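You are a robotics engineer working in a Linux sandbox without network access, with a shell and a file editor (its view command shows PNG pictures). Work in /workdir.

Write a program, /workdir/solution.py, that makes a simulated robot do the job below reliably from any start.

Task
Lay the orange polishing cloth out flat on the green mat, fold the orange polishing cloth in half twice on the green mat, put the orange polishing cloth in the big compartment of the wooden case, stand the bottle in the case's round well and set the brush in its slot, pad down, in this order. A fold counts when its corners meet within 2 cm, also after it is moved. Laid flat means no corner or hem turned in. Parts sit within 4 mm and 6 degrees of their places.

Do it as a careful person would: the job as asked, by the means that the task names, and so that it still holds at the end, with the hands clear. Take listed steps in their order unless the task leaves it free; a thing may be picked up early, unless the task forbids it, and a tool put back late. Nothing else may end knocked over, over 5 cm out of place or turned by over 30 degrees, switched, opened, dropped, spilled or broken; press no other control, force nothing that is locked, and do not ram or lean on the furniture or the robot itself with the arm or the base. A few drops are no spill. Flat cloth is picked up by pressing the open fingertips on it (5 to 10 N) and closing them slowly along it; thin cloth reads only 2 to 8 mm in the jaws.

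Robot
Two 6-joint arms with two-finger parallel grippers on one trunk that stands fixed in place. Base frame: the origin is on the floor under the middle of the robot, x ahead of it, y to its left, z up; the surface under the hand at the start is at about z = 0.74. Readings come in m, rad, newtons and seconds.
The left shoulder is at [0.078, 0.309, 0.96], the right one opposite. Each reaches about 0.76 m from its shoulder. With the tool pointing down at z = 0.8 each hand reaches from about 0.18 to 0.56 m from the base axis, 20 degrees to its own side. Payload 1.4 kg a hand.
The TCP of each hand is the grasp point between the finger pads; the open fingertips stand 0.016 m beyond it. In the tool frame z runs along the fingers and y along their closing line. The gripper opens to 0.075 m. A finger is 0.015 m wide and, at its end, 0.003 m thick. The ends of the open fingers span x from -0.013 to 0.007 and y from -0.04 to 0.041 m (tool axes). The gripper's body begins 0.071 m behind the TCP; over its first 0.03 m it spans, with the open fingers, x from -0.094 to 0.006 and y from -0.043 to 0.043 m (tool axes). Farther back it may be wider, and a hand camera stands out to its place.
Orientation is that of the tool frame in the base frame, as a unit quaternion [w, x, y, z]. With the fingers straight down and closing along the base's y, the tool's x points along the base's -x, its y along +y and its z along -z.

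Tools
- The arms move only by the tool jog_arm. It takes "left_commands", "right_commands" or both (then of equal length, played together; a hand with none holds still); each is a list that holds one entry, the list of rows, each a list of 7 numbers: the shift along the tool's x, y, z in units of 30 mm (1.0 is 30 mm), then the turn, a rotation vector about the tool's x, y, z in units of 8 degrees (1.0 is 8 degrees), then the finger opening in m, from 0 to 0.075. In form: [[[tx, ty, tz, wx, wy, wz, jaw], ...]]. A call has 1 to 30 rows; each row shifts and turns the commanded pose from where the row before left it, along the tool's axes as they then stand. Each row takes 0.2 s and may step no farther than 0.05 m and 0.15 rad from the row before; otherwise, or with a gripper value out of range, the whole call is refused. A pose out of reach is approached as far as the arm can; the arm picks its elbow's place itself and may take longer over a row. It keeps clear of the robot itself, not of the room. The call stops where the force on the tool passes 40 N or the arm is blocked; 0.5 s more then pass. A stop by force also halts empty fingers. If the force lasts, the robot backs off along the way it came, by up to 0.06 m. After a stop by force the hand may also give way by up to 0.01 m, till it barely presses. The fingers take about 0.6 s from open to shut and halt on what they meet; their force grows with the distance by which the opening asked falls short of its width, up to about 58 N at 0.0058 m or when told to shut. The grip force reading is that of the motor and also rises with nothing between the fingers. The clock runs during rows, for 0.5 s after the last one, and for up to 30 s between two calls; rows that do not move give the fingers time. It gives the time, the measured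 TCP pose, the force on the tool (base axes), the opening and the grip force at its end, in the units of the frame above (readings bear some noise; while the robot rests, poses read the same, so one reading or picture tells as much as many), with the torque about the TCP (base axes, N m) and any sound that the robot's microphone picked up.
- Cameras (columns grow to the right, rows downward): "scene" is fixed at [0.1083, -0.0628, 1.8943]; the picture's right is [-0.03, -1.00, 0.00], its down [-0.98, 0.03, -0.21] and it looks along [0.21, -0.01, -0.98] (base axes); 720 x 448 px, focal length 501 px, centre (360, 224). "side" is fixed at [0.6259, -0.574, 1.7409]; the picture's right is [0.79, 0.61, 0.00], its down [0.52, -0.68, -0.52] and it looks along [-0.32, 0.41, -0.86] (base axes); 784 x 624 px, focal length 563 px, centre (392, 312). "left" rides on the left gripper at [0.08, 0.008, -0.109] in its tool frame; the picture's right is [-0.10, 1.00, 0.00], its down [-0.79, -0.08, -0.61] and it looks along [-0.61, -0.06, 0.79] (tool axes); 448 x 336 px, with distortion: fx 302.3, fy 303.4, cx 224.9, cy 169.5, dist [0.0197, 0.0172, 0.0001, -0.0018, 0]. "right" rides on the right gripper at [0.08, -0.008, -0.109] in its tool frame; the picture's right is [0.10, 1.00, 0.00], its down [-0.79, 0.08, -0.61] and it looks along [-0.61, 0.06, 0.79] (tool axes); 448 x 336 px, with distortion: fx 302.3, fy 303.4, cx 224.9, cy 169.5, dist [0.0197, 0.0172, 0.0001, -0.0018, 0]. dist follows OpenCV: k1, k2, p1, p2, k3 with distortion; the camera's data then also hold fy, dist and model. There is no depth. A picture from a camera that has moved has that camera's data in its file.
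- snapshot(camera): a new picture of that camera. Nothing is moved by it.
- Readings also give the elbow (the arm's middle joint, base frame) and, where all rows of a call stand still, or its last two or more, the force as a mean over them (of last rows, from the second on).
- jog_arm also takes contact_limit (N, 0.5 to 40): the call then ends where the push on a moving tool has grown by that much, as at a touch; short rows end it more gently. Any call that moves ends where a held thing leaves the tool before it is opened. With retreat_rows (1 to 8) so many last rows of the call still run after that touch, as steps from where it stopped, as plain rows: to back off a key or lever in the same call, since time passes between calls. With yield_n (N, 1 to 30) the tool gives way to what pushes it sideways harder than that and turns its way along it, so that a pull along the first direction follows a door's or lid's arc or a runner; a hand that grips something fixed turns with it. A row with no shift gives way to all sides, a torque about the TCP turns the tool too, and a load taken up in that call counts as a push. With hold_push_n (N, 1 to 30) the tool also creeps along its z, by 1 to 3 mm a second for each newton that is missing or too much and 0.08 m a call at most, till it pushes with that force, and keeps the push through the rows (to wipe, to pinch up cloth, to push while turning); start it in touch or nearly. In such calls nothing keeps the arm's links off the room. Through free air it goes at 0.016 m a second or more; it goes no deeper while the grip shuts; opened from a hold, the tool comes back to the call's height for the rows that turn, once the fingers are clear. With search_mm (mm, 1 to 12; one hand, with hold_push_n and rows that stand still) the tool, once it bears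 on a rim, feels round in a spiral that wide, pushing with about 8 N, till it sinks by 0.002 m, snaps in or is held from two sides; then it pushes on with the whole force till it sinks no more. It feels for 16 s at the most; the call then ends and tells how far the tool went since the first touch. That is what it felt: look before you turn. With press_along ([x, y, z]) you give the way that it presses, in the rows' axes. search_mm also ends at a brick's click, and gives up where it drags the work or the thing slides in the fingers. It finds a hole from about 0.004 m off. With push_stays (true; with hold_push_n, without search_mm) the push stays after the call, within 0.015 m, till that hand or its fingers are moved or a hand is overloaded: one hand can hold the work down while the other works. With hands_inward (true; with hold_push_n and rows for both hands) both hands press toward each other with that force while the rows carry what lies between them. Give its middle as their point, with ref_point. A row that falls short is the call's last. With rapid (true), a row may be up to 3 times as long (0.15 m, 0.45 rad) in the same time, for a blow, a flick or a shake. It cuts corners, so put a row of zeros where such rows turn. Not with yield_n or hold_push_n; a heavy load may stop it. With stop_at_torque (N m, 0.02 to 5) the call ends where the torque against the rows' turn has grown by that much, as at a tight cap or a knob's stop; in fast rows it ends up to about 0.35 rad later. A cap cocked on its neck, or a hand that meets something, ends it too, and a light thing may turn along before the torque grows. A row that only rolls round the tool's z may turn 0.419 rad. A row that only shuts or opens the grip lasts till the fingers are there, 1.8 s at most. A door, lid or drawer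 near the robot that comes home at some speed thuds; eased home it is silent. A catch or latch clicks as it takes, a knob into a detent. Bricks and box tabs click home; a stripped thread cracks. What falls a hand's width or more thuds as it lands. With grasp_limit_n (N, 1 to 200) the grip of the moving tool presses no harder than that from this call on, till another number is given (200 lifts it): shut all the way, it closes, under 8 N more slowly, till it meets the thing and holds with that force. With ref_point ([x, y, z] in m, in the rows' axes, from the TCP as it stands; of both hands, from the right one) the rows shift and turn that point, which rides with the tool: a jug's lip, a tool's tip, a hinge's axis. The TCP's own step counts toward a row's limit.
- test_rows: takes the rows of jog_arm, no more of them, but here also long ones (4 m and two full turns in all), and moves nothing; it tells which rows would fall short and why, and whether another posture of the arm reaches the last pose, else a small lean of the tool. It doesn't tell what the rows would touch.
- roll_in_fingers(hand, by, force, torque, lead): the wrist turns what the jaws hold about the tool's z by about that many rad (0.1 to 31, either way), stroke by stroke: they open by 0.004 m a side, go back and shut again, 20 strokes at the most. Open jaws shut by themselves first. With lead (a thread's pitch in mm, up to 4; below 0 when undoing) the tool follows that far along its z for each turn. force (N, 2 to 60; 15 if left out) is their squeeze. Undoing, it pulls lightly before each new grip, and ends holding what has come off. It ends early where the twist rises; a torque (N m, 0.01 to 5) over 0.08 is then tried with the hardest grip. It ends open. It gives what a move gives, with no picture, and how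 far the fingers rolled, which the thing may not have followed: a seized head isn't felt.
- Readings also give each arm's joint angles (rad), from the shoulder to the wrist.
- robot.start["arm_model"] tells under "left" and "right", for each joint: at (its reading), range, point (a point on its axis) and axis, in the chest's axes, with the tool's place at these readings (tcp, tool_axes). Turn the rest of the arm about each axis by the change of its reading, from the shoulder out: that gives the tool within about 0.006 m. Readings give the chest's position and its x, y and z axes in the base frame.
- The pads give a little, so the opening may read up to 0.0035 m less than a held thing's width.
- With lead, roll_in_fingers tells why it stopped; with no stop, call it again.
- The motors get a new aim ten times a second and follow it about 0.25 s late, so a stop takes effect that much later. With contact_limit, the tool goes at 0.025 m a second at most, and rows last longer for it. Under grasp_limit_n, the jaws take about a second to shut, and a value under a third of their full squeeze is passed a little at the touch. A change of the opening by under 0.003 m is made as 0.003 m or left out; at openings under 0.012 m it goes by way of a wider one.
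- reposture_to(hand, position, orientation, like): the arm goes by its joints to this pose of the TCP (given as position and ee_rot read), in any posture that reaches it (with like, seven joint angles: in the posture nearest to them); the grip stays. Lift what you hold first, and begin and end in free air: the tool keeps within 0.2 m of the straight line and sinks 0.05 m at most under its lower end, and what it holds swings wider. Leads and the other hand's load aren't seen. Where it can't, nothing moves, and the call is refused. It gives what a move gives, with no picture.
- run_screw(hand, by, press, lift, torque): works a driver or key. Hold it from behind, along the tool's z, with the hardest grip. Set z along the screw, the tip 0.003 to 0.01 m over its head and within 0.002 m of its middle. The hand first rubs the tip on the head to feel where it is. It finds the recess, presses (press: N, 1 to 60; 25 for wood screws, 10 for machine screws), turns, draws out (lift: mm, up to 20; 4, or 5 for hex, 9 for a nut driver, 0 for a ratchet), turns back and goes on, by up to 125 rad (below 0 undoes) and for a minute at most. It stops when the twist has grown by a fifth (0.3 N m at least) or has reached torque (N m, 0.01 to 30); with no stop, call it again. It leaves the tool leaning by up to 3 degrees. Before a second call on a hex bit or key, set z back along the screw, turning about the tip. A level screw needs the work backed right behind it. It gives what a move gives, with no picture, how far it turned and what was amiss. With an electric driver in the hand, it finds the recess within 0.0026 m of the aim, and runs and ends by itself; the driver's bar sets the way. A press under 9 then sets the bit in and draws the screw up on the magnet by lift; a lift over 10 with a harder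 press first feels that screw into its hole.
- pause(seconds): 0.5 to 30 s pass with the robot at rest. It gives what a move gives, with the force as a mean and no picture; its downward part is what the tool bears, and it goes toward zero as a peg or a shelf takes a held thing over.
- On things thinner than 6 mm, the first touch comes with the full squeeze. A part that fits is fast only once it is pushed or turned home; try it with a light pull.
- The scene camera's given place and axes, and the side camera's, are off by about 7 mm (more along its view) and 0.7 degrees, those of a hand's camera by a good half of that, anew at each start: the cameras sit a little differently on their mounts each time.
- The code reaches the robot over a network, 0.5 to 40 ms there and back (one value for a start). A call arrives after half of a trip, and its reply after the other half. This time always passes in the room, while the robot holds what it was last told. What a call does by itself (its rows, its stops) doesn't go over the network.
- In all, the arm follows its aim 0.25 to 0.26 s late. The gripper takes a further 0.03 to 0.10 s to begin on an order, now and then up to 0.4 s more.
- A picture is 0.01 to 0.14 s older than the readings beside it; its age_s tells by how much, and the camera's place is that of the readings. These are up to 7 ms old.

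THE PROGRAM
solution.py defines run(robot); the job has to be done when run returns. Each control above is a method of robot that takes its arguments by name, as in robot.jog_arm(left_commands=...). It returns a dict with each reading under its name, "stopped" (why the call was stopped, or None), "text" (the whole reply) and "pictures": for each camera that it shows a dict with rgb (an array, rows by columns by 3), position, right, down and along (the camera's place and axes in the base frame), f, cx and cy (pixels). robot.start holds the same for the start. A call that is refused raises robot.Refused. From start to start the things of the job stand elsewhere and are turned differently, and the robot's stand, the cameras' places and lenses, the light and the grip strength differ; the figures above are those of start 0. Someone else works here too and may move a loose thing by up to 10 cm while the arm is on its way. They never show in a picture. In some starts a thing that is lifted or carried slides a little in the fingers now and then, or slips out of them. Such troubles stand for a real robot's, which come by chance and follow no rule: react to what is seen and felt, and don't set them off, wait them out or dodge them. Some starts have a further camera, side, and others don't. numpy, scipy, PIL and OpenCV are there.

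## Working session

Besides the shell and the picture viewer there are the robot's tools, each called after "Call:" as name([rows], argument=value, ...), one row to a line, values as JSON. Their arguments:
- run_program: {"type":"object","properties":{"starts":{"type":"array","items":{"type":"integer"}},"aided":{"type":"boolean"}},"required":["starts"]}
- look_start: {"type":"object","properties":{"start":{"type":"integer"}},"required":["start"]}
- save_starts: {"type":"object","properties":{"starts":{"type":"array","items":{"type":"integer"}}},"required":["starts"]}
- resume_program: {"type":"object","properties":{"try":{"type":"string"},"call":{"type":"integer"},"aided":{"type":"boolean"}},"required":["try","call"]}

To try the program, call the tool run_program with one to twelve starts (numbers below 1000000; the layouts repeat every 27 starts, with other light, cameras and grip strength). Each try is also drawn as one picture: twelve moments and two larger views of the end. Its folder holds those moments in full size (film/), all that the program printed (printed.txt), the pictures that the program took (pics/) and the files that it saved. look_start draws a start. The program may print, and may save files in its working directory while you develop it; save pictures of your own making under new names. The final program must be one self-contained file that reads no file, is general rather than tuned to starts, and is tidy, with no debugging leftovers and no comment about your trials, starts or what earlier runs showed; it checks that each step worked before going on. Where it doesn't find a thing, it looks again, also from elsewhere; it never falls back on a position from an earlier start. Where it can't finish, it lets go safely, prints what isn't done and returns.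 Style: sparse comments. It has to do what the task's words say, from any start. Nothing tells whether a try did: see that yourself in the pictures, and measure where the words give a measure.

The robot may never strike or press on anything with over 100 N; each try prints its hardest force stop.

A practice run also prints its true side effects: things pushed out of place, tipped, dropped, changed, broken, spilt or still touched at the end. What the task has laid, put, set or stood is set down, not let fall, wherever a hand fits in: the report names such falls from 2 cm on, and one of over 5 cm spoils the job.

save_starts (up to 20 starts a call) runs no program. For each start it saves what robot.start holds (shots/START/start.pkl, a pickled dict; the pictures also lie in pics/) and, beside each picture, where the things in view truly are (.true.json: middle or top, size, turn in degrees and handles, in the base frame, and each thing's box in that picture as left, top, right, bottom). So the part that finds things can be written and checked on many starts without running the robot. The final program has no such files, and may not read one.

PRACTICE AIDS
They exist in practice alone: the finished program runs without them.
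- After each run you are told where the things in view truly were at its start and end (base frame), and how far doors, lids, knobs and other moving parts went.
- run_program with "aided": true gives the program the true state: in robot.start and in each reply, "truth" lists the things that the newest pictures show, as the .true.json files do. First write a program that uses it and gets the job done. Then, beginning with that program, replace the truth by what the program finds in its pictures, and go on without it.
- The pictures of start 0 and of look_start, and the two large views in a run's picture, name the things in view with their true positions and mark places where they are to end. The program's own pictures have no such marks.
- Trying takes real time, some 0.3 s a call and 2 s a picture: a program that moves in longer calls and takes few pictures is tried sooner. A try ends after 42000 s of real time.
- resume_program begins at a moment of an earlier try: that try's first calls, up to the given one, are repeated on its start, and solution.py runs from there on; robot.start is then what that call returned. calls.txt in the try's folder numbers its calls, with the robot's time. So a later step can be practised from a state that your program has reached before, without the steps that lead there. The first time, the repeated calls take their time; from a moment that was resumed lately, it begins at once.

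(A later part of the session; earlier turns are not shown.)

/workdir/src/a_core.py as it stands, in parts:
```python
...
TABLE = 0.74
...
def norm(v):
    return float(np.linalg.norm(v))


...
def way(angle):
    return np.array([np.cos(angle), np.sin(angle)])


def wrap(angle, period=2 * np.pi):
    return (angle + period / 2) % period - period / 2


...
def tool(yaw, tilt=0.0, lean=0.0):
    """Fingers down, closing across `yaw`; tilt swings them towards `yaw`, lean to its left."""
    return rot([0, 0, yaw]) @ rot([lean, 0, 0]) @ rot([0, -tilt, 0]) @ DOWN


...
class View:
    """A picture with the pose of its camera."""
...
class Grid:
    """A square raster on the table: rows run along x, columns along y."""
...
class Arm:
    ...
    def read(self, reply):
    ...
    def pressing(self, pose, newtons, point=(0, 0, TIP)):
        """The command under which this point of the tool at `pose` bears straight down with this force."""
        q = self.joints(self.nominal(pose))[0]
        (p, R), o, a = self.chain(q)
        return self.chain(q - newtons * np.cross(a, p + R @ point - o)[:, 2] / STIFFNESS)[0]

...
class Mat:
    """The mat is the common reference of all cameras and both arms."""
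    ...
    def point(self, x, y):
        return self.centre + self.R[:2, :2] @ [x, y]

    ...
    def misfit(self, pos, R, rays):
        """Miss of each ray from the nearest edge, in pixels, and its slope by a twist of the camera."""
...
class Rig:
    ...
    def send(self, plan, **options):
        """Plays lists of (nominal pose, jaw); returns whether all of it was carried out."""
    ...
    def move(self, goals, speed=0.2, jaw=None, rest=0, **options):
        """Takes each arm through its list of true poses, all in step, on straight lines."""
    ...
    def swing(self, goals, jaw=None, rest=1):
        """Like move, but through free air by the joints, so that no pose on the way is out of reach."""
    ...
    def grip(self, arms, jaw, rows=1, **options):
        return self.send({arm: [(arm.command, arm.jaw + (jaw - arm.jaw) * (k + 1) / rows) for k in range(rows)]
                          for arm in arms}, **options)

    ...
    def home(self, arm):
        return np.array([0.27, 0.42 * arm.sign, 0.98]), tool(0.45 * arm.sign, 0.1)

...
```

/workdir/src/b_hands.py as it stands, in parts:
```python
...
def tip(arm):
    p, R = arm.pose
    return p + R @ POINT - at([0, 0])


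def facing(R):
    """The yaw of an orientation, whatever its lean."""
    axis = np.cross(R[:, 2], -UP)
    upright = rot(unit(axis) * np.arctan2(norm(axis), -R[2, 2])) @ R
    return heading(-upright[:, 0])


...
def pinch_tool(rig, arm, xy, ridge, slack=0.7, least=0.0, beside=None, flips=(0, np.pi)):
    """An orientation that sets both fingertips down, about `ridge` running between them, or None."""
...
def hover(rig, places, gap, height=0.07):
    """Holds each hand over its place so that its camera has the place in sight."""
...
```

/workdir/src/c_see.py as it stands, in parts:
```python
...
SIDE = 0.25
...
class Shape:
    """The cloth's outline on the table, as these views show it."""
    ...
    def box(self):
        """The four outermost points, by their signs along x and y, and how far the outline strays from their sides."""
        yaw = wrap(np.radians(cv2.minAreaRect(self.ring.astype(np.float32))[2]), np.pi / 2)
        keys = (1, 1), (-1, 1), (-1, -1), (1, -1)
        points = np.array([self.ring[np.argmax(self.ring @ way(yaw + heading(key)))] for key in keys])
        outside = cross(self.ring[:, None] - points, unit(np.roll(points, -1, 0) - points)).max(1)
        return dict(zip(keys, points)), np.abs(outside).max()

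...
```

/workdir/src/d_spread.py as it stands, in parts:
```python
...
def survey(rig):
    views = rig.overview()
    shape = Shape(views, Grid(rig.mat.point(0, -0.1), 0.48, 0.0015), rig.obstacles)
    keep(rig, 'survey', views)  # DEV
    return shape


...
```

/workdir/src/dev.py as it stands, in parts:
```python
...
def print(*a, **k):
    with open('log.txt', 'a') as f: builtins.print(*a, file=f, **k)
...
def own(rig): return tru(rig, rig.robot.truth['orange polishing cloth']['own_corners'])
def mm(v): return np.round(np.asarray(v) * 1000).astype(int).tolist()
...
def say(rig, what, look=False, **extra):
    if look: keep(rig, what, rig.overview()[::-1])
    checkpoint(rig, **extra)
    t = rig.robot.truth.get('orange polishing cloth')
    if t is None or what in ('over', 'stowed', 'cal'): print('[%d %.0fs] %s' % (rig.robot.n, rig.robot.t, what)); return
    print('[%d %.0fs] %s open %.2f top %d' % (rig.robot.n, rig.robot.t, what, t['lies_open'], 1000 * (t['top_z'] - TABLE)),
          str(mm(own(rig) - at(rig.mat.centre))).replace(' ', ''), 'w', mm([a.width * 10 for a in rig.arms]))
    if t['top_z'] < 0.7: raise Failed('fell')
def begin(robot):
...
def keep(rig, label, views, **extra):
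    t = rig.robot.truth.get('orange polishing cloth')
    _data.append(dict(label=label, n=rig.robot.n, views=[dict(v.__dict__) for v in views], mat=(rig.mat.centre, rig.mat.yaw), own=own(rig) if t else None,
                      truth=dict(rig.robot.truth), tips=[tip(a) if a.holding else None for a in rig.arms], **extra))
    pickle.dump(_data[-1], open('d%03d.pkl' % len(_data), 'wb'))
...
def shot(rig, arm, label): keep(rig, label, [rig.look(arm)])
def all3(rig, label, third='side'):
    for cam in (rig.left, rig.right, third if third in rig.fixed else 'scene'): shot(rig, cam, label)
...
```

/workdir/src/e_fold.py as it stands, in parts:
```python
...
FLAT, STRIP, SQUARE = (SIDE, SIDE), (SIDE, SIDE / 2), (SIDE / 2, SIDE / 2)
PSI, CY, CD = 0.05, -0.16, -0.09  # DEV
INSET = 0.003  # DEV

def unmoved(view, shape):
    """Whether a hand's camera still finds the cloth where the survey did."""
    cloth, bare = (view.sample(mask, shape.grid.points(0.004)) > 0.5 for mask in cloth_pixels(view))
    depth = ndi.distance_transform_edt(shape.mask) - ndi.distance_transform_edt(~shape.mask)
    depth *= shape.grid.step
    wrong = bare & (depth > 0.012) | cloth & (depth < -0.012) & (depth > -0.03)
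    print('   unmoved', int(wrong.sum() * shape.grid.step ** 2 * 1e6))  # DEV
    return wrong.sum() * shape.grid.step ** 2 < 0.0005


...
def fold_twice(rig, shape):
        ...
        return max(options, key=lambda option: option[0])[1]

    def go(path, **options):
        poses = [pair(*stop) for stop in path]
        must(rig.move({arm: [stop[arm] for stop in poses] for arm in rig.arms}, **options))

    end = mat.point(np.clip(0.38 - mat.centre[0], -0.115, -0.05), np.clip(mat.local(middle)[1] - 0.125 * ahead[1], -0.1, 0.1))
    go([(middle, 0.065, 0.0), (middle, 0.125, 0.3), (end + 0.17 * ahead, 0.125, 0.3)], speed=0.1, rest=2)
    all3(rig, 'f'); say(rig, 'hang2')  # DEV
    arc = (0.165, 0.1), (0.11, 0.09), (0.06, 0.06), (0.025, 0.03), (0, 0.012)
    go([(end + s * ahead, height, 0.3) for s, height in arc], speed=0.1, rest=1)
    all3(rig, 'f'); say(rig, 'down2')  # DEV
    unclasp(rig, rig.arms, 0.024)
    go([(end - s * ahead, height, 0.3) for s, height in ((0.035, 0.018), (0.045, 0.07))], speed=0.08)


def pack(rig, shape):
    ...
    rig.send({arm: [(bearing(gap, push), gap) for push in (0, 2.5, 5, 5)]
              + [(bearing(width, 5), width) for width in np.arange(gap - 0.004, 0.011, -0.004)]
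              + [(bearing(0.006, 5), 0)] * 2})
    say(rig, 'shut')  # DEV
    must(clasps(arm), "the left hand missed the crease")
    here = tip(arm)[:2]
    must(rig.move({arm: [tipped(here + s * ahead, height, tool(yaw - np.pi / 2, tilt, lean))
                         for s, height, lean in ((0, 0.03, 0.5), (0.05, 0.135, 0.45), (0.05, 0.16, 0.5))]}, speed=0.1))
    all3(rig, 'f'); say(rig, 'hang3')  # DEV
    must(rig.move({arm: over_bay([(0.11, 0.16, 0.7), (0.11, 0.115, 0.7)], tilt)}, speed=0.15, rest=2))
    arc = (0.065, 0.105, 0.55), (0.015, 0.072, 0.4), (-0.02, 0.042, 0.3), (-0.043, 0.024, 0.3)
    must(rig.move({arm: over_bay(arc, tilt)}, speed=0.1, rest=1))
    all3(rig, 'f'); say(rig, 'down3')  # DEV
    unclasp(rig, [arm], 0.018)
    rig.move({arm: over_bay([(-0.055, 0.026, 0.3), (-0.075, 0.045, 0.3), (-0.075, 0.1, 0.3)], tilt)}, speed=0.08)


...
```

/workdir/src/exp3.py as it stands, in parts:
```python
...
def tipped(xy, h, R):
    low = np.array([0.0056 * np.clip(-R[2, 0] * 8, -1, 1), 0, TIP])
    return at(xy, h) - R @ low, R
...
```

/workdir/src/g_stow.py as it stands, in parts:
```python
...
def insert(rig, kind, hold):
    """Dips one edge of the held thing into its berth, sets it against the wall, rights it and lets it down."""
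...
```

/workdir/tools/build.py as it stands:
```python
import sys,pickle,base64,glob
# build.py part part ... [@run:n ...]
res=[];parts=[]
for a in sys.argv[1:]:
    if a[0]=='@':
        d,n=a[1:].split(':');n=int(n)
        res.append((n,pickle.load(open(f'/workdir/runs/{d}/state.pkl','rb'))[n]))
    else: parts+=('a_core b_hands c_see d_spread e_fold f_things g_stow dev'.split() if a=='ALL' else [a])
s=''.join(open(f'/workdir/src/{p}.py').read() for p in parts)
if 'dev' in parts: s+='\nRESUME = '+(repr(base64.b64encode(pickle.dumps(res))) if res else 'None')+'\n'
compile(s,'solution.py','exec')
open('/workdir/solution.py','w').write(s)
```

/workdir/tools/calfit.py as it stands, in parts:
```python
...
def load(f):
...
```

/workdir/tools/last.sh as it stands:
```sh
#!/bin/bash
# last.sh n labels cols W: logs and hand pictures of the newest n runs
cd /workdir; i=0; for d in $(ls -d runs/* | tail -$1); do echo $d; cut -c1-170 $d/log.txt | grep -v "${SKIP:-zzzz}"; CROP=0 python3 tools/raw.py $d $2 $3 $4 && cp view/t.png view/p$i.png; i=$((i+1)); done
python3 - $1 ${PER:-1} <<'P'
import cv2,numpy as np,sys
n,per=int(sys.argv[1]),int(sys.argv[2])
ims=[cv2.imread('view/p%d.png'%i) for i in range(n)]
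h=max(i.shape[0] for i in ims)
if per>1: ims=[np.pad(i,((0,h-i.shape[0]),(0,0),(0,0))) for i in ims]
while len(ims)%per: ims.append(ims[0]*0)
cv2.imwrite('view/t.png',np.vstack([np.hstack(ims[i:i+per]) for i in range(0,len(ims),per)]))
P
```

Call:
resume_program(try="054_start17", call=140, aided=true)

```text
start 17: the program ran to its end; ended at 249 s after 13 calls; force stops 0; side effects: care cloth is still touched; picture: runs/071_start17/film.png
truly, at the start (base frame, m): orange polishing cloth middle [0.537, -0.404, 0.756], its own corners [[0.508, -0.298, 0.741], [0.546, -0.376, 0.741], [0.597, -0.468, 0.741], [0.564, -0.379, 0.741]], 28% lying open; green mat top [0.525, -0.055, 0.74], turned -90.0 degrees; big compartment of the wooden case top [0.485, 0.298, 0.75], turned -90.0 degrees; cleaner bottle middle [0.471, 0.549, 0.789], turned 42.0 degrees; record brush middle [0.449, 0.432, 0.76], turned -81.0 degrees; cleaning job tray middle [0.485, 0.31, 0.747], turned -90.0 degrees; wooden case middle [0.485, 0.268, 0.758], turned -90.0 degrees
truly, at the end (base frame, m): orange polishing cloth middle [0.514, -0.082, 0.771], its own corners [[0.446, -0.019, 0.749], [0.445, -0.024, 0.741], [0.585, -0.02, 0.741], [0.575, -0.024, 0.742]], 30% lying open; green mat top [0.525, -0.055, 0.74], turned -90.0 degrees; big compartment of the wooden case top [0.485, 0.298, 0.75], turned -90.0 degrees; cleaner bottle middle [0.471, 0.549, 0.789], turned 42.0 degrees; record brush middle [0.449, 0.432, 0.76], turned -81.0 degrees; wooden case middle [0.485, 0.268, 0.758], turned -90.0 degrees; cleaning job tray middle [0.485, 0.31, 0.747], turned -90.0 degrees
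truly, parts that move: channel one fader slides from 0 (shut) to 70 (open) mm: 0 at the start, 0 to 0 on the way, 0 at the end; channel two fader slides from 0 (shut) to 70 (open) mm: 8 at the start, 8 to 8 on the way, 8 at the end; channel three fader slides from 0 (shut) to 70 (open) mm: 4 at the start, 4 to 4 on the way, 4 at the end; channel four fader slides from 0 (shut) to 70 (open) mm: 0 at the start, 0 to 0 on the way, 0 at the end
```

```bash
cd /workdir; PER=2 tools/last.sh 2 f 2 380
```

```text
runs/070_start0
IN 0.021 PUSH 7.0 G 0.046 tilt 0.44 apart 17
   offs [[[1,-1,11],[-1,1,10]],[[1,-1,1],[0,3,0]],[[-2,1,2],[2,2,0]]] [[3, 9], [-3, 107]]
[130 219s] pinched open 0.45 top 29 [[-112,121,1],[108,124,1],[89,127,13],[-115,99,6]] w [19, 23]
[132 221s] lifted open 0.30 top 90 [[-68,128,1],[63,124,1],[47,127,4],[-74,107,4]] w [19, 23]
runs/071_start17
IN 0.014 PUSH 7.0 G 0.046 tilt 0.60 apart 44
   ! stopped 148 stopped in row 7 (right hand): the held thing left the tool; the commanded pose is now the measured one
   offs [[[0,2,9],[3,1,13]],[[1,0,0],[0,3,-2]],[[1,2,0],[-1,3,-2]]] [[-7, -81], [-5, 25]]
[151 247s] pinched open 0.44 top 25 [[-114,40,13],[-115,35,1],[101,30,1],[92,25,4]] w [23, 21]
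[153 249s] lifted open 0.30 top 86 [[-79,35,9],[-80,30,1],[60,35,1],[50,31,2]] w [23, 21]
```

View /workdir/view/t.png

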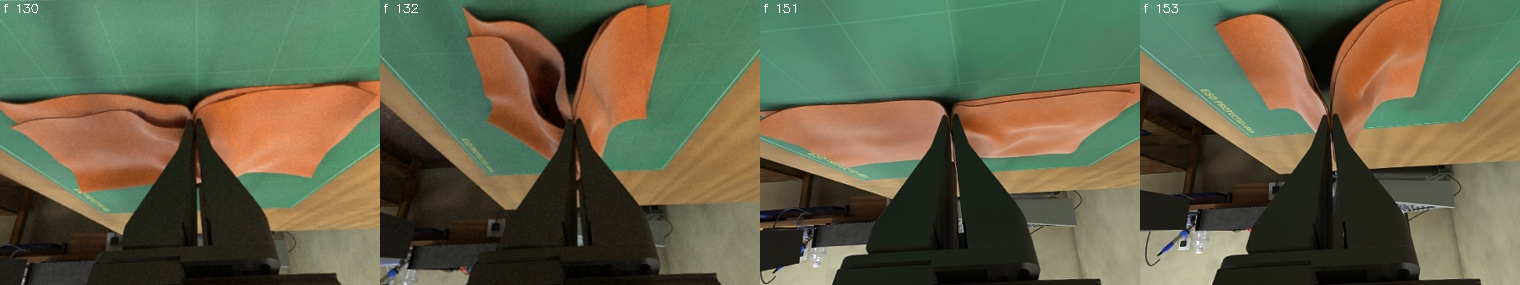

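```bash
cd /workdir; python3 - <<'E'
s=open('src/e_fold.py').read()
s=s.replace("INSET = 0.003","INSET = 0.014")
s=s.replace("""    wrong = bare & (depth > 0.012) | cloth & (depth < -0.012) & (depth > -0.03)
""","""    steep = np.linalg.norm(shape.grid.xy - view.pos[:2], axis=-1) < 1.6 * (view.pos[2] - TABLE)
    wrong = steep & (bare & (depth > 0.012) | cloth & (depth < -0.015) & (depth > -0.035))
""")
s=s.replace("    all3(rig, 'f'); say(rig, 'hang2')","    shot(rig, left, 'f'); say(rig, 'hang2')")
s=s.replace("    all3(rig, 'f'); say(rig, 'down2')","    shot(rig, left, 'f'); shot(rig, right, 'f'); say(rig, 'down2')")
s=s.replace("    all3(rig, 'f'); say(rig, 'hang3')","    shot(rig, arm, 'f'); say(rig, 'hang3')")
s=s.replace("    all3(rig, 'f'); say(rig, 'down3')","    shot(rig, arm, 'f'); say(rig, 'down3')")
open('src/e_fold.py','w').write(s)
E
cat > tools/flat.txt <<'E'
@036_start8:144 @038_start17:113 @038_start0:97 @038_start11:135 @038_start14:158
E
python3 tools/build.py ALL exp40 $(cat tools/flat.txt); cat tools/cl.py
```

```text
import sys,glob,pickle,os,numpy as np,cv2
sys.path.insert(0,'/workdir/tools')
from drawshape import mkview, Mat, at
# cl.py labels W run.. : for each kept set, all views cropped round the cloth (one row each)
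labs,W=sys.argv[1].split(','),int(sys.argv[2]);ims=[];H=float(os.environ.get('H',0.12));cols=int(os.environ.get('C',4))
VS=[int(x) for x in os.environ.get('V','0,2').split(',')]
for d in sys.argv[3:]:
    for f in sorted(glob.glob(d+'/d[0-9]*.pkl')):
        r=pickle.load(open(f,'rb'))
        if r['label'].split()[0] not in labs: continue
        t=r['truth']['orange polishing cloth'];c=np.array(t.get('centre',t.get('middle')))
        for i in VS:
            v=mkview(r['views'][min(i,len(r['views'])-1)])
            u=v.project(c[None])[0];h=H*v.K[0,0]/np.linalg.norm(c-v.pos)
            M=np.array([[W/2/h,0,W/2-u[0]*W/2/h],[0,W/2/h,W/2-u[1]*W/2/h]])
            im=cv2.warpAffine(v.rgb,M,(W,W),flags=cv2.INTER_CUBIC)[...,::-1].copy()
            if os.environ.get('D'):
                for p in v.project(r['own']): cv2.circle(im,tuple(int(x) for x in M@[*p,1]),2,(255,0,0),-1)
            cv2.putText(im,'%s %s %d'%(d.rstrip('/').split('/')[-1].replace('_start',':'),r['label'],r['n']),(3,12),0,0.42,(255,255,255),1)
            ims.append(im)
if os.environ.get('S'): a,b=os.environ['S'].split(':');ims=ims[int(a):int(b)]
cols=min(cols,len(ims))
while len(ims)%cols: ims.append(np.zeros_like(ims[0]))
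cv2.imwrite('/workdir/view/t.png',np.vstack([np.hstack(ims[i:i+cols]) for i in range(0,len(ims),cols)]))
```

Call:
resume_program(try="038_start17", call=113, aided=true)

```text
start 17: the program ran to its end; ended at 332 s after 69 calls; force stops 0; side effects: none; picture: runs/072_start17/film.png
truly, at the start (base frame, m): orange polishing cloth middle [0.537, -0.404, 0.756], its own corners [[0.508, -0.298, 0.741], [0.546, -0.376, 0.741], [0.597, -0.468, 0.741], [0.564, -0.379, 0.741]], 28% lying open; green mat top [0.525, -0.055, 0.74], turned -90.0 degrees; big compartment of the wooden case top [0.485, 0.298, 0.75], turned -90.0 degrees; cleaner bottle middle [0.471, 0.549, 0.789], turned 42.0 degrees; record brush middle [0.449, 0.432, 0.76], turned -81.0 degrees; cleaning job tray middle [0.485, 0.31, 0.747], turned -90.0 degrees; wooden case middle [0.485, 0.268, 0.758], turned -90.0 degrees
truly, at the end (base frame, m): orange polishing cloth middle [0.493, 0.297, 0.753], its own corners [[0.55, 0.36, 0.751], [0.553, 0.353, 0.751], [0.555, 0.355, 0.752], [0.553, 0.349, 0.757]], 27% lying open; green mat top [0.525, -0.055, 0.74], turned -90.0 degrees; big compartment of the wooden case top [0.485, 0.298, 0.75], turned -90.0 degrees; cleaner bottle middle [0.471, 0.549, 0.789], turned 42.0 degrees; record brush middle [0.449, 0.432, 0.76], turned -81.0 degrees; wooden case middle [0.485, 0.268, 0.758], turned -90.0 degrees; cleaning job tray middle [0.485, 0.31, 0.747], turned -90.0 degrees; channel one fader middle [0.484, -0.698, 0.789], slid to 0.0 (shut 0.0, open 0.07); channel two fader middle [0.481, -0.728, 0.789], slid to 0.008 (shut 0.0, open 0.07); channel three fader middle [0.466, -0.755, 0.789], slid to 0.004 (shut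 0.0, open 0.07); channel four fader middle [0.451, -0.781, 0.789], slid to 0.0 (shut 0.0, open 0.07)
truly, parts that move: channel one fader slides from 0 (shut) to 70 (open) mm: 0 at the start, 0 to 0 on the way, 0 at the end; channel two fader slides from 0 (shut) to 70 (open) mm: 8 at the start, 8 to 8 on the way, 8 at the end; channel three fader slides from 0 (shut) to 70 (open) mm: 4 at the start, 4 to 4 on the way, 4 at the end; channel four fader slides from 0 (shut) to 70 (open) mm: 0 at the start, 0 to 0 on the way, 0 at the end
```

Call:
resume_program(try="038_start0", call=97, aided=true)

```text
start 0: the program ran to its end; ended at 290 s after 69 calls; force stops 0; side effects: none; picture: runs/073_start0/film.png
truly, at the start (base frame, m): orange polishing cloth middle [0.447, -0.444, 0.756], its own corners [[0.411, -0.342, 0.741], [0.452, -0.416, 0.741], [0.53, -0.51, 0.741], [0.487, -0.414, 0.741]], 26% lying open; green mat top [0.475, -0.155, 0.74], turned -90.0 degrees; big compartment of the wooden case top [0.435, 0.198, 0.75], turned -90.0 degrees; cleaner bottle middle [0.5, 0.435, 0.789], turned -43.0 degrees; record brush middle [0.399, 0.332, 0.76], turned -81.0 degrees; cleaning job tray middle [0.435, 0.21, 0.747], turned -90.0 degrees; wooden case middle [0.435, 0.168, 0.758], turned -90.0 degrees
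truly, at the end (base frame, m): orange polishing cloth middle [0.429, 0.201, 0.756], its own corners [[0.486, 0.268, 0.755], [0.487, 0.264, 0.756], [0.442, 0.279, 0.765], [0.499, 0.238, 0.751]], 28% lying open; green mat top [0.475, -0.155, 0.74], turned -90.0 degrees; big compartment of the wooden case top [0.435, 0.198, 0.75], turned -90.0 degrees; cleaner bottle middle [0.5, 0.435, 0.789], turned -43.0 degrees; record brush middle [0.399, 0.332, 0.76], turned -81.0 degrees; wooden case middle [0.435, 0.168, 0.758], turned -90.0 degrees; cleaning job tray middle [0.435, 0.21, 0.747], turned -90.0 degrees
truly, parts that move: channel one fader slides from 0 (shut) to 70 (open) mm: 0 at the start, 0 to 0 on the way, 0 at the end; channel two fader slides from 0 (shut) to 70 (open) mm: 8 at the start, 8 to 8 on the way, 8 at the end; channel three fader slides from 0 (shut) to 70 (open) mm: 4 at the start, 4 to 4 on the way, 4 at the end; channel four fader slides from 0 (shut) to 70 (open) mm: 0 at the start, 0 to 0 on the way, 0 at the end; channel five fader slides from 0 (shut) to 70 (open) mm: 8 at the start, 8 to 8 on the way, 8 at the end
```

Call:
resume_program(try="038_start11", call=135, aided=true)

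```text
start 11: the program ran to its end; ended at 353 s after 69 calls; force stops 0; side effects: none; picture: runs/074_start11/film.png
truly, at the start (base frame, m): orange polishing cloth middle [0.415, -0.523, 0.706], its own corners [[0.407, -0.431, 0.752], [0.432, -0.469, 0.741], [0.438, -0.526, 0.598], [0.376, -0.551, 0.62]], 15% lying open; green mat top [0.475, -0.105, 0.74], turned -90.0 degrees; big compartment of the wooden case top [0.435, 0.248, 0.75], turned -90.0 degrees; cleaner bottle middle [0.444, 0.488, 0.789], turned -121.0 degrees; record brush middle [0.399, 0.382, 0.76], turned -81.0 degrees; cleaning job tray middle [0.435, 0.26, 0.747], turned -90.0 degrees; wooden case middle [0.435, 0.218, 0.758], turned -90.0 degrees
truly, at the end (base frame, m): orange polishing cloth middle [0.457, 0.227, 0.766], its own corners [[0.487, 0.323, 0.759], [0.485, 0.321, 0.751], [0.43, 0.117, 0.751], [0.565, 0.209, 0.741]], 38% lying open; green mat top [0.475, -0.105, 0.74], turned -90.0 degrees; big compartment of the wooden case top [0.435, 0.248, 0.75], turned -90.0 degrees; cleaner bottle middle [0.444, 0.488, 0.789], turned -121.0 degrees; record brush middle [0.399, 0.382, 0.76], turned -81.0 degrees; wooden case middle [0.435, 0.218, 0.758], turned -90.0 degrees; cleaning job tray middle [0.435, 0.26, 0.747], turned -90.0 degrees; channel one fader middle [0.434, -0.747, 0.789], slid to 0.0 (shut 0.0, open 0.07); channel two fader middle [0.431, -0.778, 0.789], slid to 0.008 (shut 0.0, open 0.07)
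truly, parts that move: channel one fader slides from 0 (shut) to 70 (open) mm: 0 at the start, 0 to 0 on the way, 0 at the end; channel two fader slides from 0 (shut) to 70 (open) mm: 8 at the start, 8 to 8 on the way, 8 at the end; channel three fader slides from 0 (shut) to 70 (open) mm: 4 at the start, 4 to 4 on the way, 4 at the end; channel four fader slides from 0 (shut) to 70 (open) mm: 0 at the start, 0 to 0 on the way, 0 at the end; channel five fader slides from 0 (shut) to 70 (open) mm: 8 at the start, 8 to 8 on the way, 8 at the end; channel six fader slides from 0 (shut) to 70 (open) mm: 4 at the start, 4 to 4 on the way, 4 at the end
```

```bash
cd /workdir; SKIP='unmoved\|hang\|left the tool\|case' tools/last.sh 3 f,bay 7 228
```

```text
runs/072_start17
   tool left -1.56 0.25
   tool right -1.56 0.00
   offs [[[4,0,12],[2,-1,10]],[[1,3,-2],[0,-2,-1]],[[-3,4,-1],[-1,-2,-1]]] [[-6, 149], [-3, -59]]
[126 216s] pinched1 open 0.86 top 26 [[101,165,7],[-113,160,9],[-111,-92,2],[102,-86,4]] w [18, 18]
[129 228s] down1 open 0.46 top 34 [[-147,33,4],[-142,24,1],[111,41,1],[107,40,5]] w [18, 18]
[136 239s] fold_once [64, 4, 68] open 0.52 top 9 [[-145,32,8],[-142,24,1],[111,41,1],[107,40,5]] w [246, 258]
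   extents [259, 130] yaw 0.04
   PAIRS [11, 11, 6, 6]
   tilt L 0.44 [0, 1]
   offs [[[1,2,11],[-1,0,9]],[[0,4,-1],[-1,-1,0]],[[-1,5,-1],[-1,0,0]]] [[-17, 26], [-12, -80]]
[142 260s] both open 0.44 top 27 [[-127,34,10],[-126,30,1],[92,42,1],[86,39,4]] w [25, 21]
[147 267s] down2 open 0.24 top 29 [[-9,36,1],[-3,27,2],[0,30,3],[-4,26,7]] w [25, 21]
[154 277s] fold_twice [90, 122, 4] open 0.26 top 15 [[-9,36,1],[-3,27,2],[0,30,3],[-3,26,6]] w [242, 239]
   extents [129, 132] yaw 0.01
[160 286s] TWICE open 0.26 top 15 [[-9,36,1],[-3,27,2],[0,30,3],[-3,26,6]] w [242, 239]
   SPREAD 13
   tilt pack 0.10
[164 296s] shut open 0.25 top 20 [[-9,36,1],[-4,27,2],[0,30,3],[-4,26,6]] w [39, 239]
[169 306s] down3 open 0.24 top 37 [[22,415,11],[25,408,11],[27,410,12],[25,404,17]] w [39, 239]
[176 315s] pack None open 0.27 top 24 [[22,415,11],[25,408,11],[27,410,12],[25,404,17]] w [251, 239]
   bay 10 [132, 133] [71, 70]
   PACKED True 13
[182 332s] end open 0.27 top 24 [[22,415,11],[25,408,11],[27,410,12],[25,404,17]] w [251, 239]
runs/073_start0
   tool left -1.57 0.25
   tool right -1.57 0.00
   offs [[[3,2,10],[2,0,8]],[[1,3,-1],[0,-1,1]],[[3,2,0],[0,0,1]]] [[-7, 149], [-7, -59]]
[110 182s] pinched1 open 0.78 top 24 [[-94,174,7],[-119,-79,1],[98,-80,12],[73,166,4]] w [19, 19]
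[113 194s] down1 open 0.46 top 31 [[-132,110,1],[124,130,1],[112,129,11],[-134,80,5]] w [19, 19]
[120 204s] fold_once [70, 6, 69] open 0.51 top 17 [[-131,112,1],[124,130,1],[111,129,12],[-134,81,6]] w [258, 258]
   extents [260, 131] yaw 0.11
   PAIRS [32, 17, 17, 32]
   tilt L 0.44 [0, 2]
   offs [[[2,2,8],[2,0,10]],[[3,3,0],[1,-1,1]],[[5,1,0],[1,-1,1]]] [[-3, 113], [3, 8]]
[126 218s] both open 0.44 top 32 [[-111,118,1],[106,129,1],[89,133,11],[-120,86,5]] w [23, 23]
[131 225s] down2 open 0.24 top 31 [[25,113,3],[28,119,4],[15,121,13],[7,103,1]] w [23, 23]
[138 239s] fold_twice [97, 125, 9] open 0.26 top 26 [[26,113,3],[28,119,4],[11,124,13],[7,103,1]] w [243, 239]
   extents [132, 130] yaw -0.01
[144 247s] TWICE open 0.26 top 26 [[26,113,3],[28,119,4],[11,124,13],[7,103,1]] w [243, 239]
   SPREAD 27
   tilt pack 0.20
[148 257s] shut open 0.24 top 28 [[18,114,4],[17,115,5],[-11,122,16],[1,106,1]] w [99, 239]
[153 266s] down3 open 0.26 top 40 [[11,423,14],[12,420,15],[-17,429,25],[24,393,11]] w [95, 239]
[160 276s] pack None open 0.28 top 38 [[11,423,15],[12,419,16],[-33,434,25],[24,393,11]] w [251, 239]
   bay 16 [141, 151] [74, 83]
   PACKED False 72
[166 290s] end open 0.28 top 38 [[11,423,15],[12,419,16],[-33,434,25],[24,393,11]] w [251, 239]
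runs/074_start11
   tool left -1.57 0.25
   tool right -1.57 0.00
   offs [[[-1,1,13],[3,0,12]],[[-2,1,1],[1,-1,0]],[[-1,0,1],[2,-1,0]]] [[-3, 143], [-3, -65]]
[148 243s] pinched1 open 0.78 top 27 [[100,-94,7],[102,160,1],[-78,172,2],[-112,-76,1]] w [19, 19]
[151 254s] down1 open 0.47 top 33 [[120,76,8],[-133,64,1],[-144,47,2],[110,78,2]] w [19, 19]
   ! 155 left hand out of reach, approached as far as the arm can: row 2 (row 2: the arm would meet the other arm; short by 0.014 m and 0.0 rad)
[158 265s] fold_once [69, 6, 70] open 0.50 top 16 [[116,73,9],[-138,61,1],[-146,49,2],[107,74,2]] w [259, 256]
   extents [259, 129] yaw 0.04
   PAIRS [11, 14, 14, 11]
   tilt L 0.44 [0, 0]
   offs [[[-1,1,18],[2,-2,14]],[[-4,3,2],[0,-4,1]],[[-5,1,2],[-1,-4,1]]] [[-13, 56], [-6, -46]]
[164 285s] both open 0.43 top 31 [[88,71,11],[-91,73,1],[-131,59,3],[90,72,2]] w [19, 19]
[169 292s] down2 open 0.26 top 32 [[3,65,13],[-29,81,3],[-5,40,1],[12,30,0]] w [19, 19]
[176 301s] fold_twice [105, 112, 15] open 0.29 top 26 [[3,63,16],[-28,80,4],[-5,39,1],[12,30,0]] w [237, 240]
   extents [149, 142] yaw 0.06
[182 310s] TWICE open 0.29 top 26 [[3,63,16],[-28,80,4],[-5,39,1],[12,30,0]] w [237, 240]
   SPREAD 64
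   tilt pack 0.15
[186 319s] shut open 0.28 top 29 [[-14,67,19],[-27,81,3],[-7,39,1],[11,33,1]] w [16, 240]
[191 329s] down3 open 0.37 top 63 [[12,428,20],[10,425,11],[-45,222,11],[91,310,4]] w [16, 240]
[198 338s] pack [263, 127, 147] open 0.38 top 64 [[12,428,19],[10,426,11],[-45,222,11],[90,314,1]] w [253, 240]
   extents [29, 61] yaw 0.85
   bay 51 [189, 214] [119, 137]
   PACKED False 214
[204 353s] end open 0.38 top 64 [[12,428,19],[10,426,11],[-45,222,11],[90,314,1]] w [253, 240]
```

View /workdir/view/t.png

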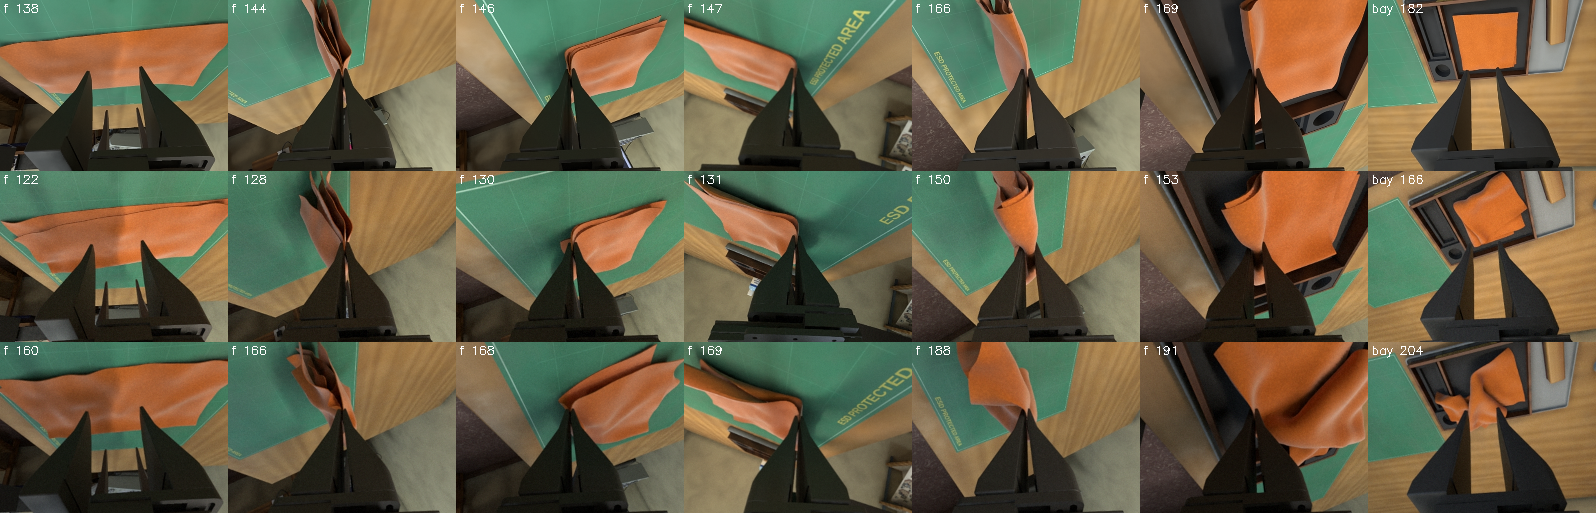

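```bash
cd /workdir; cat > src/exp47.py <<'E'
IL, TL, IR, TR, PUSH, G = 0.014, 0.25, 0.028, 0.0, 7.0, 0.046
def main(robot):
    global LIMIT
    LIMIT = 3000
    rig = begin(robot)
    shape = survey(rig); say(rig, 'flat')
    mat, places, beside = rig.mat, {}, rig.home(rig.right)
    centre, yaw, _ = shape.misfit(FLAT)
    for arm, inset, least in ((rig.left, IL, TL), (rig.right, IR, TR)):
        xy = centre + arm.sign * way(yaw + np.pi / 2) * (SIDE / 2 - inset)
        R = pinch_tool(rig, arm, xy, yaw - np.pi / 2, 0.3, least, beside, [0])
        places[arm], arm.body, beside = (xy, R), wrap(yaw - facing(R)), tipped(xy, 0, R)
    def look(s): shot(rig, rig.left, 'f'); say(rig, s); print('      ', [mm(tip(a) - [*xy, 0]) for a, (xy, R) in places.items()], [np.round(a.force) for a in rig.arms])
    hover(rig, places, G); look('hover')
    rig.move({arm: [tipped(xy, h, R) for h in (0.03, 0.008)] for arm, (xy, R) in places.items()}, speed=0.12, jaw=G)
    rig.send({arm: [(arm.pressing(tipped(xy, 0, R), f), G) for f in np.linspace(0, PUSH, 4)] for arm, (xy, R) in places.items()})
    look('pressed')
    for k in (3, 2, 1, 0):
        rig.grip(list(places), G * k / 4, 2); look('closing')
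    rig.move({arm: tipped(xy, 0.015, R) for arm, (xy, R) in places.items()}, speed=0.1); look('lifted')
    shot(rig, 'side', 'f')
E
python3 tools/build.py ALL exp47 $(cat tools/flat.txt)
```

```text
(no output)
```

Call:
resume_program(try="038_start0", call=97, aided=true)

```text
start 0: the program ran to its end; ended at 171 s after 18 calls; force stops 0; side effects: care cloth is still touched; picture: runs/075_start0/film.png
truly, at the start (base frame, m): orange polishing cloth middle [0.447, -0.444, 0.756], its own corners [[0.411, -0.342, 0.741], [0.452, -0.416, 0.741], [0.53, -0.51, 0.741], [0.487, -0.414, 0.741]], 26% lying open; green mat top [0.475, -0.155, 0.74], turned -90.0 degrees; big compartment of the wooden case top [0.435, 0.198, 0.75], turned -90.0 degrees; cleaner bottle middle [0.5, 0.435, 0.789], turned -43.0 degrees; record brush middle [0.399, 0.332, 0.76], turned -81.0 degrees; cleaning job tray middle [0.435, 0.21, 0.747], turned -90.0 degrees; wooden case middle [0.435, 0.168, 0.758], turned -90.0 degrees
truly, at the end (base frame, m): orange polishing cloth middle [0.463, -0.116, 0.745], its own corners [[0.366, 0.014, 0.746], [0.356, -0.24, 0.741], [0.574, -0.236, 0.752], [0.546, 0.009, 0.744]], 80% lying open; green mat top [0.475, -0.155, 0.74], turned -90.0 degrees; cleaner bottle middle [0.5, 0.435, 0.789], turned -43.0 degrees; record brush middle [0.399, 0.332, 0.76], turned -81.0 degrees; wooden case middle [0.435, 0.168, 0.758], turned -90.0 degrees; cleaning job tray middle [0.435, 0.21, 0.747], turned -90.0 degrees
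truly, parts that move: channel one fader slides from 0 (shut) to 70 (open) mm: 0 at the start, 0 to 0 on the way, 0 at the end
```

```bash
cd /workdir; tools/last.sh 1 f 4 400
```

```text
runs/075_start0
[99 152s] flat open 0.96 top 12 [[-136,162,6],[-134,-84,1],[118,-85,12],[112,159,4]] w [0, 0]
[101 157s] hover open 0.96 top 12 [[-136,162,6],[-134,-84,1],[118,-85,12],[112,159,4]] w [456, 456]
       [[-10, 14, 70], [5, -1, 70]] [array([-3.,  2., -0.]), array([-1., -1.,  0.])]
[104 159s] pressed open 0.96 top 12 [[-136,162,6],[-134,-84,1],[118,-85,12],[112,159,4]] w [456, 456]
       [[1, 3, -1], [3, 1, 1]] [array([-4.,  2.,  7.]), array([ 1., -0., 10.])]
[106 161s] closing open 0.92 top 13 [[-125,168,7],[-132,-85,2],[109,-88,12],[105,159,4]] w [342, 342]
       [[1, 2, 0], [0, 1, 1]] [array([-1.,  0.,  8.]), array([0., 0., 8.])]
[108 163s] closing open 0.90 top 19 [[-121,168,6],[-126,-87,1],[103,-89,12],[100,159,4]] w [228, 228]
       [[1, 2, 0], [-1, 1, 1]] [array([ 1., -1.,  8.]), array([-0.,  0.,  8.])]
[110 169s] closing open 0.85 top 22 [[-117,168,6],[-121,-87,1],[98,-89,12],[94,159,4]] w [114, 114]
       [[1, 2, 0], [-1, 1, 1]] [array([ 0., -0.,  8.]), array([ 0., -0.,  8.])]
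[112 170s] closing open 0.82 top 18 [[-106,171,6],[-118,-84,1],[100,-86,12],[74,160,4]] w [19, 19]
       [[4, 3, 0], [-1, 1, 1]] [array([0., 0., 8.]), array([ 0., -0.,  8.])]
[114 171s] lifted open 0.80 top 28 [[-109,169,6],[-119,-85,1],[99,-81,12],[70,164,4]] w [19, 19]
       [[-2, 3, 7], [-3, 2, 13]] [array([-2.,  0., -1.]), array([0., 1., 0.])]
```

View /workdir/view/t.png

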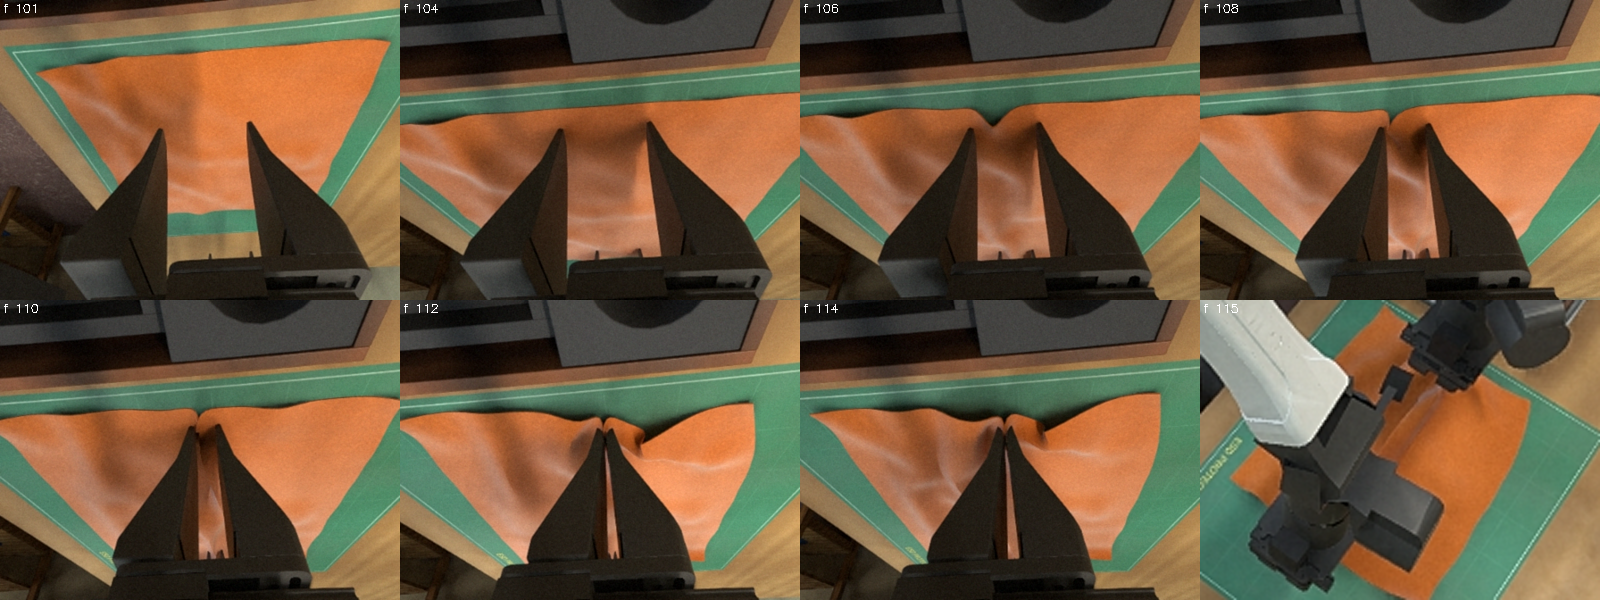

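```bash
cd /workdir; cat > src/exp48.py <<'E'
G = 0.04
def main(robot):
    global LIMIT
    LIMIT = 3000
    rig = begin(robot)
    shape = survey(rig); say(rig, 'flat')
    L = rig.left; R = tool(-np.pi / 2, 0.45)
    for k, off in enumerate((0, 0.008, 0.016, 0.024, 0.032, 0.04, 0.048, 0.056)):
        c = own(rig); c = c[np.argsort(-c[:, 1])[:2]]; mid = c.mean(0)[:2]
        xy = mid + [off, -0.01]
        if k == 0: rig.swing({L: tipped(xy, 0.04, R)}, jaw=G)
        rig.move({L: tipped(xy, 0.008, R)}, speed=0.12, jaw=G)
        rig.send({L: [(L.pressing(tipped(xy, 0, R), f), G) for f in np.linspace(0, 6, 4)]})
        rig.grip([L], G - 0.012, 2)
        v = rig.look(L); keep(rig, 'f', [v], tip=tip(L), mid=mid)
        print(mm(off), mm(tip(L)[:2] - mid), 'top', mm(rig.robot.truth['orange polishing cloth']['top_z'] - TABLE))
        rig.grip([L], G, 2)
        rig.move({L: tipped(xy, 0.02, R)}, speed=0.1)
        rig.look(L)
E
python3 tools/build.py ALL exp48 $(cat tools/flat.txt)
cat > tools/mid.py <<'E'
import sys,glob,pickle,numpy as np
sys.path.insert(0,'/workdir/tools')
from drawshape import *
exec(open('/workdir/src/a_core.py').read()); exec(open('/workdir/src/c_see.py').read())
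def mk(d):
    v=View.__new__(View); v.__dict__.update(d); return v
for d in sorted(glob.glob('runs/03[68]*')):
    for f in sorted(glob.glob(d+'/d[0-9]*.pkl')):
        r=pickle.load(open(f,'rb'))
        if r['label']!='survey' or r['truth']['orange polishing cloth']['lies_open']<0.95: continue
        mat=Mat(*r['mat']); out=[]
        for vs in (r['views'],r['views'][:1]):
            s=Shape([mk(v) for v in vs],Grid(mat.point(0,-0.1),0.48,0.0015))
            c,yaw,mis=s.misfit((.25,.25)); b,_=s.box(); o=r['own']
            t={k:o[np.argmin(np.linalg.norm(o[:,:2]-p,axis=1)),:2] for k,p in b.items()}
            cc={k:min(s.corners,key=lambda c:norm(c.xy-p)).xy for k,p in b.items()}
            m=lambda z,s_:(z[1,s_]+z[-1,s_])[0]/2
            out.append([np.round(1000*np.array([x[0]-m(t,1),x[1]-m(t,-1)]),1).tolist() for x in ([(c+s_*way(yaw+np.pi/2)*.125)[0] for s_ in (1,-1)],[m(b,1),m(b,-1)],[m(cc,1),m(cc,-1)])])
        print(d[5:],r['n'],int(mis*1000),*out)
E
python3 tools/mid.py
```

```text
036_start8 144 5 [[2.7, 2.6], [1.5, 1.2], [1.2, 2.5]] [[3.0, 1.9], [2.1, 0.9], [0.4, 3.4]]
038_start0 97 5 [[4.5, 1.3], [1.0, 1.7], [1.1, 2.1]] [[4.6, 1.6], [1.1, 2.9], [1.2, 2.4]]
038_start1 176 12 [[3.3, -4.5], [-0.3, -0.5], [0.5, -1.4]] [[3.3, -4.4], [-0.1, -0.2], [0.3, -0.8]]
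038_start1 183 6 [[2.5, -2.0], [-0.2, -0.7], [1.2, -1.0]] [[2.6, -1.8], [-0.0, 0.6], [1.0, -0.2]]
038_start1 190 4 [[2.3, -3.1], [1.9, 0.5], [1.9, -0.8]] [[2.3, -2.7], [1.6, 1.5], [1.8, 0.1]]
038_start11 135 5 [[1.6, 3.9], [0.2, 2.4], [-0.7, 2.6]] [[1.8, 3.9], [0.4, 2.2], [-1.0, 2.3]]
038_start14 158 4 [[0.5, 0.1], [-1.8, 2.4], [-0.3, 0.6]] [[0.4, 0.2], [-0.5, 0.9], [0.6, 0.7]]
038_start17 99 13 [[-8.8, 6.2], [-3.0, 1.3], [-1.6, 1.0]] [[-8.0, 5.4], [-2.2, 0.6], [-0.2, 1.3]]
038_start17 106 12 [[-9.0, 5.7], [-2.0, 2.4], [-0.7, 1.5]] [[-9.1, 5.4], [-2.4, 1.5], [-0.9, 1.3]]
038_start17 113 4 [[-1.9, 3.7], [-0.6, 2.5], [-1.5, 2.2]] [[-1.8, 3.3], [-0.6, 2.7], [-1.8, 2.3]]
038_start2 330 5 [[1.5, -1.0], [-1.1, -0.1], [-1.9, -0.7]] [[1.5, -1.1], [-1.1, -0.2], [-2.1, -1.2]]
038_start9 193 6 [[-1.3, 1.6], [-0.3, 2.5], [-1.0, 4.2]] [[-0.9, 1.1], [-0.3, 2.5], [0.2, 4.8]]
038_start9 200 6 [[-0.6, -0.2], [-0.6, 1.6], [-1.4, 1.4]] [[-0.4, -0.8], [0.0, 1.2], [0.2, 3.5]]
038_start9 207 4 [[-0.4, -0.1], [0.6, 2.6], [-0.6, 2.0]] [[-0.2, -0.3], [-0.1, 0.6], [0.1, 1.7]]
```

Call:
resume_program(try="038_start17", call=113, aided=true)

```text
start 17: the program ran to its end; ended at 268 s after 59 calls; force stops 0; side effects: care cloth is still touched; picture: runs/076_start17/film.png
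truly, at the start (base frame, m): orange polishing cloth middle [0.537, -0.404, 0.756], its own corners [[0.508, -0.298, 0.741], [0.546, -0.376, 0.741], [0.597, -0.468, 0.741], [0.564, -0.379, 0.741]], 28% lying open; green mat top [0.525, -0.055, 0.74], turned -90.0 degrees; big compartment of the wooden case top [0.485, 0.298, 0.75], turned -90.0 degrees; cleaner bottle middle [0.471, 0.549, 0.789], turned 42.0 degrees; record brush middle [0.449, 0.432, 0.76], turned -81.0 degrees; cleaning job tray middle [0.485, 0.31, 0.747], turned -90.0 degrees; wooden case middle [0.485, 0.268, 0.758], turned -90.0 degrees
truly, at the end (base frame, m): orange polishing cloth middle [0.553, 0.015, 0.742], its own corners [[0.706, 0.102, 0.747], [0.468, 0.142, 0.755], [0.398, -0.072, 0.741], [0.639, -0.136, 0.744]], 95% lying open; green mat top [0.525, -0.055, 0.74], turned -90.0 degrees; big compartment of the wooden case top [0.485, 0.298, 0.75], turned -90.0 degrees; cleaner bottle middle [0.471, 0.549, 0.789], turned 42.0 degrees; record brush middle [0.449, 0.432, 0.76], turned -81.0 degrees; wooden case middle [0.485, 0.268, 0.758], turned -90.0 degrees; cleaning job tray middle [0.485, 0.31, 0.747], turned -90.0 degrees; channel one fader middle [0.484, -0.698, 0.789], slid to 0.0 (shut 0.0, open 0.07); channel two fader middle [0.481, -0.728, 0.789], slid to 0.008 (shut 0.0, open 0.07); channel three fader middle [0.466, -0.755, 0.789], slid to 0.004 (shut 0.0, open 0.07); channel four fader middle [0.451, -0.781, 0.789], slid to 0.0 (shut 0.0, open 0.07)
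truly, parts that move: channel one fader slides from 0 (shut) to 70 (open) mm: 0 at the start, 0 to 0 on the way, 0 at the end; channel two fader slides from 0 (shut) to 70 (open) mm: 8 at the start, 8 to 8 on the way, 8 at the end; channel three fader slides from 0 (shut) to 70 (open) mm: 4 at the start, 4 to 4 on the way, 4 at the end; channel four fader slides from 0 (shut) to 70 (open) mm: 0 at the start, 0 to 0 on the way, 0 at the end
```

```bash
cd /workdir; d=$(ls -d runs/* | tail -1); echo $d; cut -c1-200 $d/log.txt; CROP=1 python3 tools/raw.py $d f 4 400
```

```text
runs/076_start17
[115 193s] flat open 1.00 top 9 [[122,164,7],[-130,160,9],[-131,-89,1],[120,-88,4]] w [0, 0]
0 [0, -10] top 9
   ! 121 left hand out of reach, approached as far as the arm can: row 1 (row 1: the arm can't take that pose from this posture; short by 0.0 m and 0.07 rad)
8 [-3, -9] top 9
16 [2, -9] top 11
24 [11, -7] top 12
32 [16, -6] top 12
40 [26, -4] top 15
48 [27, -2] top 15
   ! 166 left hand out of reach, approached as far as the arm can: row 1 (row 1: the arm can't take that pose from this posture; short by 0.012 m and 0.0 rad)
56 [12, 0] top 16
   ! 171 left hand out of reach, approached as far as the arm can: row 1 (row 1: the arm can't take that pose from this posture; short by 0.017 m and 0.017 rad)
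```

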